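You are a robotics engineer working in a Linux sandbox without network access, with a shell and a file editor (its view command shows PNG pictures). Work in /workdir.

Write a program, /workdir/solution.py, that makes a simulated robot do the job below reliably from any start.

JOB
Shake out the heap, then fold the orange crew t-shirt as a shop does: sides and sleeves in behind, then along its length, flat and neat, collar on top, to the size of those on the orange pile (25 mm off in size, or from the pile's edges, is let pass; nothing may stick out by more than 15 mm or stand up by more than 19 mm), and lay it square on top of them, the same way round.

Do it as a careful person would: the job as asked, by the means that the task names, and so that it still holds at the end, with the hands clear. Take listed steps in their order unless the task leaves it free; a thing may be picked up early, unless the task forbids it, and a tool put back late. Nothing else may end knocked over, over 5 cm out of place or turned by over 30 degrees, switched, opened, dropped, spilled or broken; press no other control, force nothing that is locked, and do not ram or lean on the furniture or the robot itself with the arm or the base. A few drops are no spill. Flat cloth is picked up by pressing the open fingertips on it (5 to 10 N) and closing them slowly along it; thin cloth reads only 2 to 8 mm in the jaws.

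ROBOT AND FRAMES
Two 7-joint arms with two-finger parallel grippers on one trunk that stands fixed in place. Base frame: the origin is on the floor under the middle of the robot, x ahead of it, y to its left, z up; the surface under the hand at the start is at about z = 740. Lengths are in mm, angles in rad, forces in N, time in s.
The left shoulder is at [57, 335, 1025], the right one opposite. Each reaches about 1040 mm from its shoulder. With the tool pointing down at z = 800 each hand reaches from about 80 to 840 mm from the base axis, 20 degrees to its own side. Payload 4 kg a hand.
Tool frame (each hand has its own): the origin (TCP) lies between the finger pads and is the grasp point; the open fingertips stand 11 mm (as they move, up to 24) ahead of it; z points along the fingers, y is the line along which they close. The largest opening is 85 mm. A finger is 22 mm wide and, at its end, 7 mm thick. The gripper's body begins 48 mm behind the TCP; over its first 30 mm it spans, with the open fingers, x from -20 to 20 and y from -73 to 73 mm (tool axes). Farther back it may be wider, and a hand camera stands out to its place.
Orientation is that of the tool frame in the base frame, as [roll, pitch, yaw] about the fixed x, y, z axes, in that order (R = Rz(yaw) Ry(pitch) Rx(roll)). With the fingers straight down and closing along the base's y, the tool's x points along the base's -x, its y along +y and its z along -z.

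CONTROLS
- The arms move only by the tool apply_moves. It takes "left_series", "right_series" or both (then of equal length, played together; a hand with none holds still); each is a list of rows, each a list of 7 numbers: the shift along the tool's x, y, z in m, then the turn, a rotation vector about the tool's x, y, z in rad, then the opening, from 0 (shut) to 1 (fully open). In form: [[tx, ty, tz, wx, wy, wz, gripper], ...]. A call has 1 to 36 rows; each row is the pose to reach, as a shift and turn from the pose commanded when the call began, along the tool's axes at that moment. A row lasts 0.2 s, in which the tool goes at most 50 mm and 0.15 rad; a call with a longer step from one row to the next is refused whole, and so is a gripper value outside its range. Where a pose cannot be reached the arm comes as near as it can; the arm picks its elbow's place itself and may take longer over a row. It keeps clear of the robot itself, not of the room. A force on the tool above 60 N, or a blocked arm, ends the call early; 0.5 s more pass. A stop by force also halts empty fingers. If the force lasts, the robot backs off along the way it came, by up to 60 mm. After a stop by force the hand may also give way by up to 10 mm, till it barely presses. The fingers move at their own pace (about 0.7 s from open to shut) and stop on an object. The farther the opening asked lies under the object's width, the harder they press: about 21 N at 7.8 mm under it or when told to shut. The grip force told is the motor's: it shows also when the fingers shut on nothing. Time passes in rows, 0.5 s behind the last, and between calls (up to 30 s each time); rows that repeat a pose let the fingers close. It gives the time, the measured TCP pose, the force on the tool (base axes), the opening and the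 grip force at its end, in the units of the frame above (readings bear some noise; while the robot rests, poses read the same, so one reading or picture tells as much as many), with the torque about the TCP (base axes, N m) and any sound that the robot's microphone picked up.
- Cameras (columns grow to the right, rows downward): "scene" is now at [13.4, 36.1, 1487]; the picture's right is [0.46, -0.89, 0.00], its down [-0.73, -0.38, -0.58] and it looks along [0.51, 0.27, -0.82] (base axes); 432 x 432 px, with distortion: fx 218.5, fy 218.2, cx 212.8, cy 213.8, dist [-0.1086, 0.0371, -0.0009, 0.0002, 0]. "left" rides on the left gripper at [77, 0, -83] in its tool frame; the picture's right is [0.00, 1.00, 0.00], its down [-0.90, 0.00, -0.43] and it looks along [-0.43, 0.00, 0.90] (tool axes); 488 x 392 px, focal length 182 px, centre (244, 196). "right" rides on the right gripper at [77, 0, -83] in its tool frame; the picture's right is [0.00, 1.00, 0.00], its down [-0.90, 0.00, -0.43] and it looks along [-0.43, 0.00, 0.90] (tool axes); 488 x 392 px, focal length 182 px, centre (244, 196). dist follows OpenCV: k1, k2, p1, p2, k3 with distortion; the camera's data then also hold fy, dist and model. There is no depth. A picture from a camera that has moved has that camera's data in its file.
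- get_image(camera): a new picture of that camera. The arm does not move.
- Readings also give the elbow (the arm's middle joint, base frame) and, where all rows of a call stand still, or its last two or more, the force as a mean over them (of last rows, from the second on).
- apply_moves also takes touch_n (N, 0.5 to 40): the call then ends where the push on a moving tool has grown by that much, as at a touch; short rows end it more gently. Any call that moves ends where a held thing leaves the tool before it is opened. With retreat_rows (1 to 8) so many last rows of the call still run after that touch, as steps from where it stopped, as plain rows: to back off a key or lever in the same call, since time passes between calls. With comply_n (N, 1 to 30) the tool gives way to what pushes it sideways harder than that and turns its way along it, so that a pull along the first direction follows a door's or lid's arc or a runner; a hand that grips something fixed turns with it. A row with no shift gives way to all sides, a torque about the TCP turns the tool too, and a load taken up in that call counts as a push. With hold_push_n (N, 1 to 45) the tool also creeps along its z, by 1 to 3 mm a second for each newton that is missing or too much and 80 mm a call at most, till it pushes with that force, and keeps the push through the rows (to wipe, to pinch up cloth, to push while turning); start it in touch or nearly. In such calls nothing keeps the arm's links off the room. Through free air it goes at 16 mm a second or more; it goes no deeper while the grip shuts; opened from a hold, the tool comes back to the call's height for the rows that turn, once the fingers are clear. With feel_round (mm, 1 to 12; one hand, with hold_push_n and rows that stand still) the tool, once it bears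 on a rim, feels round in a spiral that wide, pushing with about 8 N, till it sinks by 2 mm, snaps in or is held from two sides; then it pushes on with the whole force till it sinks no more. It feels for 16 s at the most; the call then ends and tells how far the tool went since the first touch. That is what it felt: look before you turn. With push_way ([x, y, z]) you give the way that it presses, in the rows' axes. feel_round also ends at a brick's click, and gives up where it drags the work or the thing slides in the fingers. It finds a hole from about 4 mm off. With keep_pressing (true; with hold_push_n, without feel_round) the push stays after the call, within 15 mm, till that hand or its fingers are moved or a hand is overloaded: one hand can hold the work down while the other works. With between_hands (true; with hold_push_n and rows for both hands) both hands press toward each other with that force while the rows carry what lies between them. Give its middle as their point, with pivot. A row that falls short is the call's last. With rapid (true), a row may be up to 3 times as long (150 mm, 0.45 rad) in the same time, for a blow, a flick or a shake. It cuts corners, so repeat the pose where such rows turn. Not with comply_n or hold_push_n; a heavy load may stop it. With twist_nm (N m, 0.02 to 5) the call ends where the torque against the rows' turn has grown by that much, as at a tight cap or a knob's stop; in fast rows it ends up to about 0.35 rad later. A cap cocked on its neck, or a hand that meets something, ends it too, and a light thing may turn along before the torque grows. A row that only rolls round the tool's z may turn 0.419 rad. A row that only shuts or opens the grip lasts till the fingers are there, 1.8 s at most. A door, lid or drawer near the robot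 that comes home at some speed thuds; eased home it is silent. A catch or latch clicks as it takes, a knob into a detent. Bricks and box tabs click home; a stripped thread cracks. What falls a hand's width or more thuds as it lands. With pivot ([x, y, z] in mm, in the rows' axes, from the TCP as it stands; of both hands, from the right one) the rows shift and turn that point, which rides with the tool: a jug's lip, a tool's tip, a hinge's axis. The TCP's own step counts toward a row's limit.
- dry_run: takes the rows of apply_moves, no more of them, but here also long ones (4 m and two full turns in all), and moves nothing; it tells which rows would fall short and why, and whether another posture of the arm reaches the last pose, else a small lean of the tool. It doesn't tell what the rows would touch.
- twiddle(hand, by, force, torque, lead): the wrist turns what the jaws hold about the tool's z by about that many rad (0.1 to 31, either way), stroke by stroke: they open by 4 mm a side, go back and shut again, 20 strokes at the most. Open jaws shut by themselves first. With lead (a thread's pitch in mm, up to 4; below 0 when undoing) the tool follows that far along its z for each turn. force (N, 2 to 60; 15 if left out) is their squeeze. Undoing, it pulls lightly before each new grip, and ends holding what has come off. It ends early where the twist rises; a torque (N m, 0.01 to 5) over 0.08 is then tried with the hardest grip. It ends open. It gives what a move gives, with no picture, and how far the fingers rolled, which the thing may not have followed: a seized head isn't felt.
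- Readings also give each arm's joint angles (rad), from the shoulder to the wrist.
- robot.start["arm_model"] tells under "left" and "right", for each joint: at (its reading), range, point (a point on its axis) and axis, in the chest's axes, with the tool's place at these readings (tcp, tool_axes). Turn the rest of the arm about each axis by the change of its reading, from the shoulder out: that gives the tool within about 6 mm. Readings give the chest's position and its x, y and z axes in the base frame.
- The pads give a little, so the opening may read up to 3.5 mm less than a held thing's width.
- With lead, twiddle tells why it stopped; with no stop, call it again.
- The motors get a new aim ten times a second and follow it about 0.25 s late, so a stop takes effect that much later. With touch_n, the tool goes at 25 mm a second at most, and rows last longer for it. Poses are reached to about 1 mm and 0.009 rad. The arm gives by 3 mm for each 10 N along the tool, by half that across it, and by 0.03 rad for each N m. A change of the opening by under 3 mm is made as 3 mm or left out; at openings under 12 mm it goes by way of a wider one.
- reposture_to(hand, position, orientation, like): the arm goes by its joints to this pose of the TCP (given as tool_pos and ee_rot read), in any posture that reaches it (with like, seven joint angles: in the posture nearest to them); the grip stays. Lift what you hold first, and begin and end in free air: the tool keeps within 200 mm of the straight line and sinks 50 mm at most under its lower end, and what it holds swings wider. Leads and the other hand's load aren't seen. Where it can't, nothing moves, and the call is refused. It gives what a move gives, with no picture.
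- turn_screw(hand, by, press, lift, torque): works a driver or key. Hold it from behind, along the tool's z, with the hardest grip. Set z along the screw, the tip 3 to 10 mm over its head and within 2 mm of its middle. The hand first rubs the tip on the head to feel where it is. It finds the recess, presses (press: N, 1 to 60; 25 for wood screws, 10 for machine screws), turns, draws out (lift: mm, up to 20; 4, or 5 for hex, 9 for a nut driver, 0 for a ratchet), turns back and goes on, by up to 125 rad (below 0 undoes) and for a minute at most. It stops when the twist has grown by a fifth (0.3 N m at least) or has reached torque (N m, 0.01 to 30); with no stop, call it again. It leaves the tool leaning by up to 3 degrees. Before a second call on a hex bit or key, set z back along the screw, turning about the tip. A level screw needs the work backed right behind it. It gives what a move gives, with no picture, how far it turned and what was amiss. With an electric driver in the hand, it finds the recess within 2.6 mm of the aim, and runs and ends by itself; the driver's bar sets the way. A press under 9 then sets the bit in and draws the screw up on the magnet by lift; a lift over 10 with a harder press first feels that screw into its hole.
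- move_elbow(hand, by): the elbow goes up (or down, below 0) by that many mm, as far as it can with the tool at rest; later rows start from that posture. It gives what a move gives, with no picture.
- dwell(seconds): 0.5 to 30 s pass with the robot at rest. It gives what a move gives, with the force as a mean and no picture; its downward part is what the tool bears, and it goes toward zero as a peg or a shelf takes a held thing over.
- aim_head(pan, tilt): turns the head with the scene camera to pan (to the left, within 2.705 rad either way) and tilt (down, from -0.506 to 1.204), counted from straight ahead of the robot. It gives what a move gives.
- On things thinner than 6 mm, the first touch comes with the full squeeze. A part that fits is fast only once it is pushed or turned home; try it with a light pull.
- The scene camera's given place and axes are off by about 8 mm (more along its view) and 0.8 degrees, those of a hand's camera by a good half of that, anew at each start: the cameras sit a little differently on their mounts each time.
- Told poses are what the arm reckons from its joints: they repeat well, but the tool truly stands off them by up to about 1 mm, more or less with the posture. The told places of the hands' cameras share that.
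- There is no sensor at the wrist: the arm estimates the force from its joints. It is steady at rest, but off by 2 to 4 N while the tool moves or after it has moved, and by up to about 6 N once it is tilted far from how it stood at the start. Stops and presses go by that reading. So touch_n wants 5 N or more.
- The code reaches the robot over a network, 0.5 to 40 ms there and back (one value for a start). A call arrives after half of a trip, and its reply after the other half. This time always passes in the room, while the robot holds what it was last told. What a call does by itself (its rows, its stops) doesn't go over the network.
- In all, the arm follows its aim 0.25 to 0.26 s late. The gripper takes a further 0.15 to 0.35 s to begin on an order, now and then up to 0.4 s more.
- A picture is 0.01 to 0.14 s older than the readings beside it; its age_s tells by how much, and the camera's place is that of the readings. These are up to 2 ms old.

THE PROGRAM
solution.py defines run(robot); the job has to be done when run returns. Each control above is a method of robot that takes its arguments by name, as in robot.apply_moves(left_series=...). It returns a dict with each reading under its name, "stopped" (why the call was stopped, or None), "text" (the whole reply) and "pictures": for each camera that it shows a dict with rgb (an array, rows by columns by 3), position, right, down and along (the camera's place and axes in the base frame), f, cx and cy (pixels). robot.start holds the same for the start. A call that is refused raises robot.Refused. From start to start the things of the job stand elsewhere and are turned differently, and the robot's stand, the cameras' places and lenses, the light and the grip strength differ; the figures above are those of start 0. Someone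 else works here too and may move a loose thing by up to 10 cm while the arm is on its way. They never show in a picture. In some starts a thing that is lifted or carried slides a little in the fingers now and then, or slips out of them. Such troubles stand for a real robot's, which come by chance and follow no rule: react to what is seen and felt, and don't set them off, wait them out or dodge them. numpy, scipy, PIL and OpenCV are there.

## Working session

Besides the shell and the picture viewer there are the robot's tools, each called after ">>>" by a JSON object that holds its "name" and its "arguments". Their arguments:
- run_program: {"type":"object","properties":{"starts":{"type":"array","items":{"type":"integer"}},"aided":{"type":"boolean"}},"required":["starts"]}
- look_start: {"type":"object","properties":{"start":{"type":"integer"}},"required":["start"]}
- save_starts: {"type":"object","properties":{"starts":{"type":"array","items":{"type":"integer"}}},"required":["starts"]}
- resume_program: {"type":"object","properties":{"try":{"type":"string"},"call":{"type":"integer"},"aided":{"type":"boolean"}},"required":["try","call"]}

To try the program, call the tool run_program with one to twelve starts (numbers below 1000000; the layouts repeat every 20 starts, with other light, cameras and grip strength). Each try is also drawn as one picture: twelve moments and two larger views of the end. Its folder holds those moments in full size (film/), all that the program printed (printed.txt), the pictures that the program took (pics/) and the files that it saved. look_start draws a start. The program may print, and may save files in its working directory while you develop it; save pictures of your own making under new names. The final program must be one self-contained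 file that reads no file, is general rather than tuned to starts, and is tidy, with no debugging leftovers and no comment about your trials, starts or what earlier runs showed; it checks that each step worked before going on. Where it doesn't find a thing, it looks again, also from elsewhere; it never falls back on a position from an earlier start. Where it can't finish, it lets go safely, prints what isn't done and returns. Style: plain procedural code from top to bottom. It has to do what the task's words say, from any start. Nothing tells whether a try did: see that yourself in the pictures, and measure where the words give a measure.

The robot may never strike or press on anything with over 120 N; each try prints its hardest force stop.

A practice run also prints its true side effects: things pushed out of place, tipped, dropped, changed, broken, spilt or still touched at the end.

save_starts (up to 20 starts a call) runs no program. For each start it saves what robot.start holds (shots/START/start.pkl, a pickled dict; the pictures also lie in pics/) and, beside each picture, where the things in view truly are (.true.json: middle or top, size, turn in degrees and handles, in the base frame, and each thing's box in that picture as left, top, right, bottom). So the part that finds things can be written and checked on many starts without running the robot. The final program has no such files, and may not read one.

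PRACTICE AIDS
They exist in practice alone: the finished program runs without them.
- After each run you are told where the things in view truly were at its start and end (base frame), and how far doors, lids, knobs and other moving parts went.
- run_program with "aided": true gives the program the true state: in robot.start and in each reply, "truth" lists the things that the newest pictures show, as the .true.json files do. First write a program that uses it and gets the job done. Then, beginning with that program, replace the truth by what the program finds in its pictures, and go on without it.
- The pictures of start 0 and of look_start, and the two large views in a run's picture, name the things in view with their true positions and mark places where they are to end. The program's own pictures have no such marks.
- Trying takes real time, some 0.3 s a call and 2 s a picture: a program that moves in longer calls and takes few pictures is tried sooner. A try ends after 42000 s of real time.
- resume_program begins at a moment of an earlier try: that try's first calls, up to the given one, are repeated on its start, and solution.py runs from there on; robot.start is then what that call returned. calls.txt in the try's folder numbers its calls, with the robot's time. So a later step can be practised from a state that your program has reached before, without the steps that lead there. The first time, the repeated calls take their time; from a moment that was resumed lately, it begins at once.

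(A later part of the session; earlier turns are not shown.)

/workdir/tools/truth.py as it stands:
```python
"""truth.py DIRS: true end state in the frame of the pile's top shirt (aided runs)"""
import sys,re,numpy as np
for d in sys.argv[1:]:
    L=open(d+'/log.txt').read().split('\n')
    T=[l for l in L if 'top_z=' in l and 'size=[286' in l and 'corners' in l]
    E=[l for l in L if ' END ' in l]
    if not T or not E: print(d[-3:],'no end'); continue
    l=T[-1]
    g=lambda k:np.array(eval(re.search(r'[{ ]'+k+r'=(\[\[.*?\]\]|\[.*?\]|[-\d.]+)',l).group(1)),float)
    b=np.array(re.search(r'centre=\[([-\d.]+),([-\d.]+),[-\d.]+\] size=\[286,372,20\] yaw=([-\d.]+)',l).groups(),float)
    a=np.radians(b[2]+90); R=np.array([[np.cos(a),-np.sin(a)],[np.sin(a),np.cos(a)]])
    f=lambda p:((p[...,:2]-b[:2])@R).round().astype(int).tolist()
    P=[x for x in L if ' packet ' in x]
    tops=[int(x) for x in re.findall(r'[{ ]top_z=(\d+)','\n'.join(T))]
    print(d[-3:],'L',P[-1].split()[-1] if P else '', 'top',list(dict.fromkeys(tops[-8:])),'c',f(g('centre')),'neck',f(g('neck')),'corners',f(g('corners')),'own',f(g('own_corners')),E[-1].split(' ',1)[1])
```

>>> {"name": "run_program", "arguments": {"starts": [212,213,214,215,216,217,218,219,222,225,226,227], "aided": true}}

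```text
start 212: the program ran to its end; ended at 176 s after 110 calls; force stops 0; side effects: none; picture: runs/018_start212/film.png
truly, at the start (base frame, mm): orange crew t-shirt middle [463.0, 208.0, 784.0], its own corners (two of the hem, then the upper outer ends) [[557.0, 215.0, 743.0], [453.0, 189.0, 742.0], [544.0, 333.0, 752.0], [532.0, 148.0, 741.0]], the middle of its top edge [354.0, 239.0, 744.0], 12% lying open
truly, at the end (base frame, mm): orange crew t-shirt middle [740.0, -190.0, 795.0], its own corners (two of the hem, then the upper outer ends) [[914.0, -146.0, 783.0], [811.0, -287.0, 782.0], [798.0, -245.0, 788.0], [833.0, -219.0, 781.0]], the middle of its top edge [919.0, -204.0, 781.0], 27% lying open; downspout adapter middle [540.0, -535.0, 761.0], turned -90.0 degrees; fine screen middle [665.0, -558.0, 784.0], turned -90.0 degrees; leaf basket middle [535.0, -625.0, 776.0], turned 90.0 degrees; weir plate middle [665.0, -600.0, 784.0], turned -90.0 degrees; coarse screen middle [665.0, -642.0, 784.0], turned -90.0 degrees; folded crew t-shirt middle [746.0, -200.0, 769.0], turned -100.0 degrees; folded crew t-shirt middle [762.0, -199.0, 749.0], turned -102.0 degrees; filter lid middle [690.0, -860.0, 803.0], turned -90.0 degrees
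The shirt lies folded on the pile, at most 27 mm beyond its edges and 10 mm uneven.
Not done: it does not lie as square and flat as asked.

start 213: the program ran to its end; ended at 178 s after 112 calls; force stops 0; side effects: none; picture: runs/018_start213/film.png
truly, at the start (base frame, mm): orange crew t-shirt middle [463.0, 208.0, 784.0], its own corners (two of the hem, then the upper outer ends) [[557.0, 215.0, 743.0], [453.0, 189.0, 742.0], [544.0, 333.0, 752.0], [532.0, 148.0, 741.0]], the middle of its top edge [354.0, 239.0, 744.0], 12% lying open
truly, at the end (base frame, mm): orange crew t-shirt middle [667.0, -312.0, 792.0], its own corners (two of the hem, then the upper outer ends) [[784.0, -234.0, 783.0], [772.0, -350.0, 793.0], [742.0, -272.0, 798.0], [735.0, -297.0, 788.0]], the middle of its top edge [848.0, -254.0, 781.0], 29% lying open; leaf basket middle [535.0, -625.0, 776.0], turned 90.0 degrees; downspout adapter middle [540.0, -535.0, 761.0], turned -90.0 degrees; coarse screen middle [665.0, -642.0, 784.0], turned -90.0 degrees; weir plate middle [665.0, -600.0, 784.0], turned -90.0 degrees; fine screen middle [665.0, -558.0, 784.0], turned -90.0 degrees; filter lid middle [690.0, -860.0, 803.0], turned -90.0 degrees; folded crew t-shirt middle [677.0, -324.0, 769.0], turned -83.0 degrees; folded crew t-shirt middle [692.0, -311.0, 749.0], turned -86.0 degrees
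The shirt lies folded on the pile, at most 29 mm beyond its edges and 11 mm uneven.
Not done: it does not lie as square and flat as asked.

start 214: the program ran to its end; ended at 157 s after 103 calls; force stops 0; side effects: none; picture: runs/018_start214/film.png
truly, at the start (base frame, mm): orange crew t-shirt middle [463.0, 207.0, 784.0], its own corners (two of the hem, then the upper outer ends) [[557.0, 215.0, 743.0], [453.0, 189.0, 742.0], [544.0, 333.0, 752.0], [532.0, 148.0, 741.0]], the middle of its top edge [354.0, 239.0, 744.0], 12% lying open; folded crew t-shirt middle [570.0, -188.0, 769.0], turned -100.0 degrees; folded crew t-shirt middle [586.0, -187.0, 749.0], turned -102.0 degrees
truly, at the end (base frame, mm): orange crew t-shirt middle [550.0, -185.0, 793.0], its own corners (two of the hem, then the upper outer ends) [[721.0, -97.0, 781.0], [682.0, -280.0, 788.0], [643.0, -159.0, 797.0], [598.0, -226.0, 790.0]], the middle of its top edge [714.0, -252.0, 781.0], 28% lying open; downspout adapter middle [540.0, -535.0, 761.0], turned -90.0 degrees; leaf basket middle [535.0, -625.0, 776.0], turned 90.0 degrees; fine screen middle [665.0, -558.0, 784.0], turned -90.0 degrees; weir plate middle [665.0, -600.0, 784.0], turned -90.0 degrees; coarse screen middle [665.0, -642.0, 784.0], turned -90.0 degrees; folded crew t-shirt middle [570.0, -188.0, 769.0], turned -100.0 degrees; folded crew t-shirt middle [586.0, -187.0, 749.0], turned -102.0 degrees; filter lid middle [690.0, -860.0, 803.0], turned -90.0 degrees
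The shirt lies folded on the pile, at most 19 mm beyond its edges and 8 mm uneven.

start 215: the program ran to its end; ended at 186 s after 112 calls; force stops 0; side effects: none; picture: runs/018_start215/film.png
truly, at the start (base frame, mm): orange crew t-shirt middle [447.0, 253.0, 784.0], its own corners (two of the hem, then the upper outer ends) [[353.0, 245.0, 743.0], [457.0, 271.0, 742.0], [366.0, 128.0, 752.0], [378.0, 312.0, 741.0]], the middle of its top edge [556.0, 221.0, 744.0], 12% lying open; folded crew t-shirt middle [530.0, -202.0, 769.0], turned -91.0 degrees; folded crew t-shirt middle [547.0, -200.0, 749.0], turned -94.0 degrees
truly, at the end (base frame, mm): orange crew t-shirt middle [518.0, -188.0, 791.0], its own corners (two of the hem, then the upper outer ends) [[646.0, -147.0, 783.0], [621.0, -281.0, 783.0], [629.0, -188.0, 792.0], [588.0, -225.0, 787.0]], the middle of its top edge [714.0, -160.0, 781.0], 29% lying open; downspout adapter middle [540.0, -535.0, 761.0], turned -90.0 degrees; leaf basket middle [535.0, -625.0, 776.0], turned 90.0 degrees; fine screen middle [665.0, -558.0, 784.0], turned -90.0 degrees; weir plate middle [665.0, -600.0, 784.0], turned -90.0 degrees; coarse screen middle [665.0, -642.0, 784.0], turned -90.0 degrees; folded crew t-shirt middle [530.0, -202.0, 769.0], turned -91.0 degrees; folded crew t-shirt middle [546.0, -200.0, 749.0], turned -94.0 degrees
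The shirt lies folded on the pile, at most 28 mm beyond its edges and 10 mm uneven.
Not done: it does not lie as square and flat as asked.

start 216: the program ran to its end; ended at 170 s after 106 calls; force stops 0; side effects: none; picture: runs/018_start216/film.png
truly, at the start (base frame, mm): orange crew t-shirt middle [447.0, 253.0, 784.0], its own corners (two of the hem, then the upper outer ends) [[353.0, 245.0, 743.0], [457.0, 271.0, 742.0], [366.0, 128.0, 752.0], [378.0, 312.0, 741.0]], the middle of its top edge [556.0, 221.0, 744.0], 12% lying open; folded crew t-shirt middle [555.0, -248.0, 769.0], turned -102.0 degrees; folded crew t-shirt middle [570.0, -244.0, 749.0], turned -105.0 degrees
truly, at the end (base frame, mm): orange crew t-shirt middle [545.0, -245.0, 795.0], its own corners (two of the hem, then the upper outer ends) [[677.0, -220.0, 781.0], [586.0, -330.0, 781.0], [637.0, -287.0, 788.0], [620.0, -273.0, 780.0]], the middle of its top edge [737.0, -283.0, 781.0], 28% lying open; downspout adapter middle [540.0, -535.0, 761.0], turned -90.0 degrees; leaf basket middle [535.0, -625.0, 776.0], turned 90.0 degrees; fine screen middle [665.0, -558.0, 784.0], turned -90.0 degrees; weir plate middle [665.0, -600.0, 784.0], turned -90.0 degrees; coarse screen middle [665.0, -642.0, 784.0], turned -90.0 degrees; folded crew t-shirt middle [555.0, -248.0, 769.0], turned -102.0 degrees; folded crew t-shirt middle [570.0, -244.0, 749.0], turned -105.0 degrees; filter lid middle [690.0, -860.0, 803.0], turned -90.0 degrees
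The shirt lies folded on the pile, at most 25 mm beyond its edges and 35 mm uneven.
Not done: it does not lie as square and flat as asked.

start 217: the program ran to its end; ended at 203 s after 120 calls; force stops 0; side effects: none; picture: runs/018_start217/film.png
truly, at the start (base frame, mm): orange crew t-shirt middle [447.0, 253.0, 784.0], its own corners (two of the hem, then the upper outer ends) [[353.0, 245.0, 743.0], [457.0, 271.0, 742.0], [366.0, 128.0, 752.0], [378.0, 312.0, 741.0]], the middle of its top edge [556.0, 221.0, 744.0], 12% lying open
truly, at the end (base frame, mm): orange crew t-shirt middle [562.0, -250.0, 793.0], its own corners (two of the hem, then the upper outer ends) [[715.0, -149.0, 781.0], [710.0, -256.0, 785.0], [651.0, -217.0, 799.0], [598.0, -298.0, 789.0]], the middle of its top edge [732.0, -204.0, 781.0], 27% lying open; downspout adapter middle [540.0, -535.0, 761.0], turned -90.0 degrees; leaf basket middle [535.0, -625.0, 776.0], turned 90.0 degrees; fine screen middle [665.0, -558.0, 784.0], turned -90.0 degrees; weir plate middle [665.0, -600.0, 784.0], turned -90.0 degrees; coarse screen middle [665.0, -642.0, 784.0], turned -90.0 degrees; folded crew t-shirt middle [576.0, -252.0, 769.0], turned -78.0 degrees; folded crew t-shirt middle [589.0, -239.0, 749.0], turned -81.0 degrees; filter lid middle [690.0, -860.0, 803.0], turned -90.0 degrees
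The shirt lies folded on the pile, at most 11 mm beyond its edges and 7 mm uneven.

start 218: the program ran to its end; ended at 176 s after 113 calls; force stops 0; side effects: none; picture: runs/018_start218/film.png
truly, at the start (base frame, mm): orange crew t-shirt middle [447.0, 253.0, 784.0], its own corners (two of the hem, then the upper outer ends) [[353.0, 245.0, 743.0], [457.0, 271.0, 742.0], [366.0, 128.0, 752.0], [378.0, 312.0, 741.0]], the middle of its top edge [556.0, 221.0, 744.0], 12% lying open; folded crew t-shirt middle [549.0, -217.0, 769.0], turned -83.0 degrees; folded crew t-shirt middle [563.0, -205.0, 749.0], turned -86.0 degrees
truly, at the end (base frame, mm): orange crew t-shirt middle [534.0, -218.0, 793.0], its own corners (two of the hem, then the upper outer ends) [[533.0, -242.0, 785.0], [622.0, -268.0, 786.0], [641.0, -192.0, 798.0], [628.0, -264.0, 795.0]], the middle of its top edge [738.0, -188.0, 772.0], 28% lying open; downspout adapter middle [540.0, -535.0, 761.0], turned -90.0 degrees; leaf basket middle [535.0, -625.0, 776.0], turned 90.0 degrees; fine screen middle [665.0, -558.0, 784.0], turned -90.0 degrees; weir plate middle [665.0, -600.0, 784.0], turned -90.0 degrees; coarse screen middle [665.0, -642.0, 784.0], turned -90.0 degrees; folded crew t-shirt middle [549.0, -217.0, 769.0], turned -83.0 degrees; folded crew t-shirt middle [563.0, -205.0, 749.0], turned -86.0 degrees; filter lid middle [690.0, -860.0, 803.0], turned -90.0 degrees
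The shirt lies folded on the pile, at most 28 mm beyond its edges and 12 mm uneven.
Not done: it does not lie as square and flat as asked.

start 219: the program ran to its end; ended at 103 s after 64 calls; force stops 0; side effects: none; picture: runs/018_start219/film.png
truly, at the start (base frame, mm): orange crew t-shirt middle [446.0, 253.0, 784.0], its own corners (two of the hem, then the upper outer ends) [[353.0, 245.0, 743.0], [457.0, 271.0, 742.0], [366.0, 128.0, 752.0], [378.0, 312.0, 741.0]], the middle of its top edge [556.0, 221.0, 744.0], 12% lying open; folded crew t-shirt middle [599.0, -222.0, 769.0], turned -85.0 degrees; folded crew t-shirt middle [614.0, -212.0, 749.0], turned -88.0 degrees
truly, at the end (base frame, mm): orange crew t-shirt middle [500.0, 267.0, 746.0], its own corners (two of the hem, then the upper outer ends) [[848.0, 517.0, 751.0], [420.0, 421.0, 746.0], [374.0, -87.0, 760.0], [363.0, 550.0, 752.0]], the middle of its top edge [274.0, 183.0, 742.0], 59% lying open
Beginning anew, as the folded corner could not be pinched alone
Not done: the shirt is not folded and laid on the pile, as the shirt would not lie flat in the time.

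start 222: the program ran to its end; ended at 114 s after 61 calls; force stops 0; side effects: none; picture: runs/018_start222/film.png
truly, at the start (base frame, mm): orange crew t-shirt middle [446.0, 253.0, 784.0], its own corners (two of the hem, then the upper outer ends) [[353.0, 245.0, 743.0], [457.0, 271.0, 742.0], [366.0, 128.0, 752.0], [378.0, 312.0, 741.0]], the middle of its top edge [556.0, 221.0, 744.0], 12% lying open
truly, at the end (base frame, mm): orange crew t-shirt middle [485.0, 260.0, 749.0], its own corners (two of the hem, then the upper outer ends) [[839.0, 509.0, 742.0], [401.0, 427.0, 747.0], [434.0, -96.0, 763.0], [342.0, 540.0, 744.0]], the middle of its top edge [311.0, 168.0, 742.0], 51% lying open
Beginning anew, as a move was stopped: stopped in row 14 (left hand): the held thing left the tool; the commanded pose is now the measured one
Not done: the shirt is not folded and laid on the pile, as the shirt would not lie flat in the time.

start 225: the program ran to its end; ended at 163 s after 104 calls; force stops 0; side effects: none; picture: runs/018_start225/film.png
truly, at the start (base frame, mm): orange crew t-shirt middle [463.0, 207.0, 784.0], its own corners (two of the hem, then the upper outer ends) [[557.0, 215.0, 743.0], [453.0, 189.0, 742.0], [544.0, 333.0, 752.0], [532.0, 148.0, 741.0]], the middle of its top edge [354.0, 239.0, 744.0], 12% lying open; folded crew t-shirt middle [616.0, -204.0, 769.0], turned -94.0 degrees; folded crew t-shirt middle [633.0, -205.0, 749.0], turned -96.0 degrees
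truly, at the end (base frame, mm): orange crew t-shirt middle [623.0, -200.0, 793.0], its own corners (two of the hem, then the upper outer ends) [[766.0, -140.0, 784.0], [698.0, -266.0, 781.0], [727.0, -170.0, 793.0], [738.0, -261.0, 780.0]], the middle of its top edge [811.0, -205.0, 757.0], 29% lying open; downspout adapter middle [540.0, -535.0, 761.0], turned -90.0 degrees; fine screen middle [665.0, -558.0, 784.0], turned -90.0 degrees; leaf basket middle [535.0, -625.0, 776.0], turned 90.0 degrees; weir plate middle [665.0, -600.0, 784.0], turned -90.0 degrees; coarse screen middle [665.0, -642.0, 784.0], turned -90.0 degrees; folded crew t-shirt middle [616.0, -204.0, 769.0], turned -94.0 degrees; folded crew t-shirt middle [633.0, -205.0, 749.0], turned -96.0 degrees; filter lid middle [690.0, -860.0, 803.0], turned -90.0 degrees
The shirt lies folded on the pile, at most 21 mm beyond its edges and 8 mm uneven.

start 226: the program ran to its end; ended at 178 s after 111 calls; force stops 0; side effects: none; picture: runs/018_start226/film.png
truly, at the start (base frame, mm): orange crew t-shirt middle [463.0, 208.0, 784.0], its own corners (two of the hem, then the upper outer ends) [[557.0, 215.0, 743.0], [453.0, 189.0, 742.0], [544.0, 333.0, 752.0], [532.0, 148.0, 741.0]], the middle of its top edge [354.0, 239.0, 744.0], 12% lying open; folded crew t-shirt middle [514.0, -188.0, 769.0], turned -105.0 degrees; folded crew t-shirt middle [529.0, -182.0, 749.0], turned -107.0 degrees
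truly, at the end (base frame, mm): orange crew t-shirt middle [489.0, -173.0, 792.0], its own corners (two of the hem, then the upper outer ends) [[662.0, -123.0, 790.0], [608.0, -265.0, 781.0], [537.0, -154.0, 789.0], [552.0, -206.0, 784.0]], the middle of its top edge [668.0, -222.0, 781.0], 28% lying open; downspout adapter middle [540.0, -535.0, 761.0], turned -90.0 degrees; leaf basket middle [535.0, -625.0, 776.0], turned 90.0 degrees; fine screen middle [665.0, -558.0, 784.0], turned -90.0 degrees; weir plate middle [665.0, -600.0, 784.0], turned -90.0 degrees; coarse screen middle [665.0, -642.0, 784.0], turned -90.0 degrees; folded crew t-shirt middle [514.0, -188.0, 769.0], turned -105.0 degrees; folded crew t-shirt middle [529.0, -182.0, 749.0], turned -107.0 degrees
The shirt lies folded on the pile, at most 24 mm beyond its edges and 37 mm uneven.
Not done: it does not lie as square and flat as asked.

start 227: the program ran to its end; ended at 182 s after 111 calls; force stops 0; side effects: none; picture: runs/018_start227/film.png
truly, at the start (base frame, mm): orange crew t-shirt middle [463.0, 207.0, 784.0], its own corners (two of the hem, then the upper outer ends) [[557.0, 215.0, 743.0], [453.0, 189.0, 742.0], [544.0, 333.0, 752.0], [532.0, 148.0, 741.0]], the middle of its top edge [354.0, 239.0, 744.0], 12% lying open
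truly, at the end (base frame, mm): orange crew t-shirt middle [550.0, -309.0, 798.0], its own corners (two of the hem, then the upper outer ends) [[737.0, -263.0, 784.0], [723.0, -341.0, 787.0], [597.0, -332.0, 797.0], [623.0, -334.0, 787.0]], the middle of its top edge [658.0, -357.0, 817.0], 22% lying open; leaf basket middle [535.0, -625.0, 776.0], turned 90.0 degrees; downspout adapter middle [540.0, -535.0, 761.0], turned -90.0 degrees; coarse screen middle [665.0, -642.0, 784.0], turned -90.0 degrees; fine screen middle [665.0, -558.0, 784.0], turned -90.0 degrees; weir plate middle [665.0, -600.0, 784.0], turned -90.0 degrees; filter lid middle [690.0, -860.0, 803.0], turned -90.0 degrees; folded crew t-shirt middle [574.0, -299.0, 769.0], turned -86.0 degrees; folded crew t-shirt middle [589.0, -291.0, 749.0], turned -89.0 degrees
The shirt lies folded on the pile, at most 0 mm beyond its edges and 48 mm uneven.
Not done: it does not lie as square and flat as asked.
```

```bash
cd /workdir; python3 tools/truth.py runs/018_start??? ; N=5 python3 tools/overlay.py ov runs/018_start???; for d in runs/018_*/; do echo "== $d"; grep -E " (crease|sleeve|side|hem|packet|strip|SETBACK|END|REFUSED|drag) " $d/log.txt | cut -c1-200; done
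```

```text
212 L 344 top [828, 820, 819] c [-8, 9] neck [171, 26] corners [[-161, -115], [165, -107], [138, 168], [-157, 119]] own [[156, 82], [79, -74], [59, -35], [89, -4]] END 10 [5.90,-1.14,15,27]
213 L 335 top [824, 819, 817] c [-8, 13] neck [178, 49] corners [[-165, 126], [-160, -128], [185, -95], [148, 171]] own [[117, 76], [91, -37], [71, 44], [61, 20]] END 11 [4.26,-1.51,29,27]
214 L 339 top [824, 815] c [-20, -1] neck [153, -38] corners [[-180, -120], [146, -154], [139, 120], [-177, 114]] own [[133, 116], [126, -71], [67, 41], [34, -33]] END 8 [13,19,0.74,4.74]
215 L 346 top [820, 816, 815] c [-12, 14] neck [183, 45] corners [[-188, 119], [-167, -117], [175, -109], [160, 163]] own [[115, 57], [92, -77], [99, 16], [58, -22]] END 10 [15,-1.78,28,25]
216 L 345 top [820, 818, 840] c [-10, 1] neck [185, 4] corners [[-169, -108], [149, -150], [159, 140], [-133, 131]] own [[114, 53], [47, -74], [88, -21], [69, -11]] END 35 [5.92,13,25,11]
217 L 340 top [824, 816, 813] c [-13, 5] neck [163, 15] corners [[-155, 128], [-163, -118], [163, -121], [150, 133]] own [[157, 72], [130, -32], [81, 19], [12, -50]] END 7.46 [7.45,-0.97,11,6.29]
218 L 338 top [823, 817, 816] c [-15, 1] neck [191, 6] corners [[-176, 113], [-172, -111], [174, -128], [168, 135]] own [[-19, -23], [66, -60], [94, 14], [73, -56]] END 12 [10,-2.20,28,4.40]
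219 no end
222 no end
225 L 325 top [826, 815] c [7, 4] neck [195, 13] corners [[-170, -114], [198, -133], [176, 153], [-157, 111]] own [[145, 74], [86, -56], [108, 42], [126, -48]] END 7.99 [0.02,-1.61,21,12]
226 L 340 top [825, 817, 816] c [-28, 8] neck [158, 7] corners [[-176, -120], [148, -109], [121, 156], [-192, 115]] own [[126, 101], [111, -50], [13, 39], [41, -8]] END 37 [21,-1.69,4.24,24]
227 L 325 top [826, 820, 860] c [-25, -8] neck [80, -64] corners [[-151, 124], [-163, -113], [149, -99], [153, 111]] own [[165, 25], [146, -52], [21, -35], [46, -38]] END 48 [-2.84,-0.78,-5.99,-0.19]
== runs/018_start212/
54.2 crease [-0.92,237] 11 2.37 [-273,544]
67.6 sleeve -273 544 [-273,497]
75.5 side {right=[343,510] left=[233,16]} [0.74,1.59,4.29,4.92,5.54,9,10,16,15,6.95,6.64,1.47,-4.15,-7.00,-0.43] -3.66 1.59
93.7 strip [[-107,-114,-123,-128,-146,-159,-146],[102,107,114,113,110,115,113]] -3.77 683
93.7 hem 3.74 [-84,122] 337 109 13
101.7 hem held
113.7 strip [[-113,-122,-127,-134,-139,-142,-130],[124,125,128,132,136,139,136]] 324 675
113.7 packet [-113,124] {left=329 right=332} 344
120.9 drag 19
172.6 END 10 [5.90,-1.14,15,27]
== runs/018_start213/
56.5 crease [-0.88,245] 29 2.24 [-295,537]
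67.1 sleeve -295 537 [-295,497]
75.4 side {right=[339,507] left=[219,28]} [-0.08,2.62,0.16,0.08,0.81,6.71,10,16,17,17,15,15,13,4.04,6.71] 9 2.62
97.5 strip [[-103,-117,-119,-121,-125,-126,-129],[115,121,132,133,134,138,133]] 3.17 672
97.5 hem 13 [-105,107] 331 106 1.08
103.8 hem held
115.9 strip [[-122,-125,-128,-128,-130,-136,-136],[126,122,125,129,126,125,122]] 322 661
115.9 packet [-121,126] {left=329 right=322} 335
123.2 drag 59
175.2 END 11 [4.26,-1.51,29,27]
== runs/018_start214/
54.0 crease [-0.81,233] 32 4.19 [-273,555]
68.0 sleeve -273 555 [-273,497]
77.9 side {right=[344,510] left=[224,6.96]} [14,13,15,18,19,19,23,26,28,24,24,22,19,15,13] 16 13
95.3 strip [[-81,-92,-101,-106,-109,-116,-123],[125,133,141,148,148,153,154]] -17 681
95.3 hem -5.81 [-101,105] 338 94 10
101.9 hem held
112.0 strip [[-128,-129,-133,-135,-139,-142,-143],[117,116,121,123,127,128,131]] 336 678
112.0 packet [-122,124] {left=337 right=341} 339
119.2 drag 65
154.5 END 8 [13,19,0.74,4.74]
== runs/018_start215/
56.7 crease [-0.98,269] 27 6.70 [-214,586]
67.3 sleeve -214 586 [-214,574]
79.5 side {right=[348,509] left=[253,19]} [2.02,-5.43,-6.58,-7.06,-6.24,-9,-10,-8,-9,-10,-14,-15,-10,-5.22,-0.12] -12 -4.60
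95.1 strip [[-109,-126,-138,-145,-155,-154,-144],[91,101,107,107,108,111,114]] -18 684
95.1 hem -5.01 [-89,112] 339 114 -1.58
117.7 hem held
129.5 strip [[-124,-125,-128,-127,-122,-117,-109],[119,122,126,131,140,145,147]] 335 689
129.5 packet [-127,117] {left=339 right=346} 346
137.2 drag 65
183.1 END 10 [15,-1.78,28,25]
== runs/018_start216/
59.2 crease [-0.91,229] 4.83 3.05 [-244,582]
69.5 sleeve -244 582 [-244,570]
78.6 side {right=[351,509] left=[242,25]} [6.87,2.18,1.64,-0.08,-0.17,-1.89,-1.98,-1.18,-3.17,-5.84,-5.54,-10,-7.91,-1.23,2.48] -6.06 3.84
93.5 strip [[-104,-117,-126,-136,-148,-156,-144],[109,118,123,126,124,128,129]] -12 679
93.5 hem 3.15 [-96,120] 329 107 14
102.9 hem held
115.5 strip [[-120,-128,-135,-138,-144,-139,-136],[137,134,136,136,139,142,142]] 355 705
115.5 packet [-120,135] {left=365 right=356} 345
122.8 drag 65
167.5 END 35 [5.92,13,25,11]
== runs/018_start217/
57.6 crease [-0.95,252] 18 1.50 [-245,571]
74.0 sleeve -245 571 [-245,559]
82.2 side {right=[349,505] left=[225,9]} [12,7.62,4.12,2.26,-0.58,-1.77,-0.64,1.15,0.61,-2.61,-6.49,-8,-6.30,-1.24,3.83] -6.44 8
105.5 strip [[-95,-113,-126,-132,-140,-145,-132],[92,111,120,122,124,126,120]] -19 674
105.5 hem -7.24 [-87,97] 331 100 -2.87
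120.0 hem held
131.2 strip [[-119,-124,-128,-129,-128,-121,-116],[130,127,129,130,130,129,124]] 326 669
131.2 packet [-122,127] {left=329 right=331} 340
139.3 drag 65
191.4 END 7.46 [7.45,-0.97,11,6.29]
== runs/018_start218/
55.6 crease [-1.03,259] 4.86 3.86 [-233,569]
72.2 sleeve -233 569 [-233,557]
84.4 side {right=[348,510] left=[246,50]} [7.78,7.14,4.37,1.43,1.13,0.84,0.37,-2.57,-4.85,-5.70,-9,-9,-9,-3.47,-0.62] -8 7.14
101.6 strip [[-101,-116,-125,-137,-145,-145,-133],[83,101,110,110,113,120,126]] -23 672
101.6 hem 0.39 [-89,97] 329 100 -2.48
110.6 hem held
121.4 strip [[-116,-120,-120,-121,-118,-113,-104],[122,119,124,133,138,147,149]] 372 721
121.4 packet [-121,117] {left=377 right=388} 338
128.3 drag 65
173.4 END 12 [10,-2.20,28,4.40]
== runs/018_start219/
58.7 crease [-0.97,241] 2.62 2.31 [-265,565]
99.0 SETBACK the folded corner could not be pinched alone
== runs/018_start222/
58.1 crease [-0.94,245] 13 3.31 [-235,581]
67.6 SETBACK a move was stopped: stopped in row 14 (left hand): the held thing left the tool; the commanded pose is now the measured one
== runs/018_start225/
57.0 crease [-1.06,278] 17 3.26 [-303,540]
66.6 sleeve -303 540 [-303,497]
74.7 side {right=[348,509] left=[244,19]} [0.16,-1.52,-3.44,-2.46,-1.33,-0.25,0.87,2.10,0.84,1.90,-0.05,-1.94,-3.84,-5.74,-1.63] -3.74 -1.30
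89.7 strip [[-106,-119,-126,-133,-138,-148,-137],[101,109,114,116,115,120,125]] -8 679
89.7 hem 1.07 [-94,114] 337 107 6.58
104.0 hem held
115.0 strip [[-121,-126,-128,-131,-138,-138,-137],[110,108,112,116,120,120,121]] 355 684
115.0 packet [-113,118] {left=362 right=355} 325
122.0 drag 65
160.1 END 7.99 [0.02,-1.61,21,12]
== runs/018_start226/
54.7 crease [-0.91,247] 22 2.82 [-277,568]
64.7 sleeve -277 568 [-277,497]
75.8 side {right=[347,511] left=[232,12]} [4.67,4.60,3.07,4.89,9,11,15,18,18,15,14,10,9,9,14] 9 4.62
97.0 strip [[-103,-115,-118,-120,-126,-131,-122],[113,122,132,137,139,149,143]] -16 681
97.0 hem -5.38 [-110,104] 336 105 -0.80
103.6 hem held
115.8 strip [[-115,-119,-123,-125,-126,-124,-119],[136,136,141,146,151,153,152]] 340 684
115.8 packet [-125,125] {left=342 right=345} 340
123.5 drag 65
174.0 END 37 [21,-1.69,4.24,24]
== runs/018_start227/
62.6 crease [-1.05,274] 16 5.36 [-290,554]
71.8 sleeve -290 554 [-290,497]
81.1 side {right=[349,508] left=[225,20]} [-4.02,-1.58,-1.63,0.82,0.93,6.37,9,12,15,15,12,9,11,4.82,14] 9 -3.56
96.5 strip [[-109,-115,-123,-126,-135,-142,-136],[99,105,114,114,111,117,117]] -6.31 682
96.5 hem 4.64 [-96,114] 343 110 3.37
103.6 hem held
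116.3 strip [[-121,-122,-128,-132,-133,-134,-129],[111,110,112,117,120,119,119]] 343 671
116.3 packet [-113,118] {left=344 right=348} 325
123.2 drag 65
178.7 END 48 [-2.84,-0.78,-5.99,-0.19]
```

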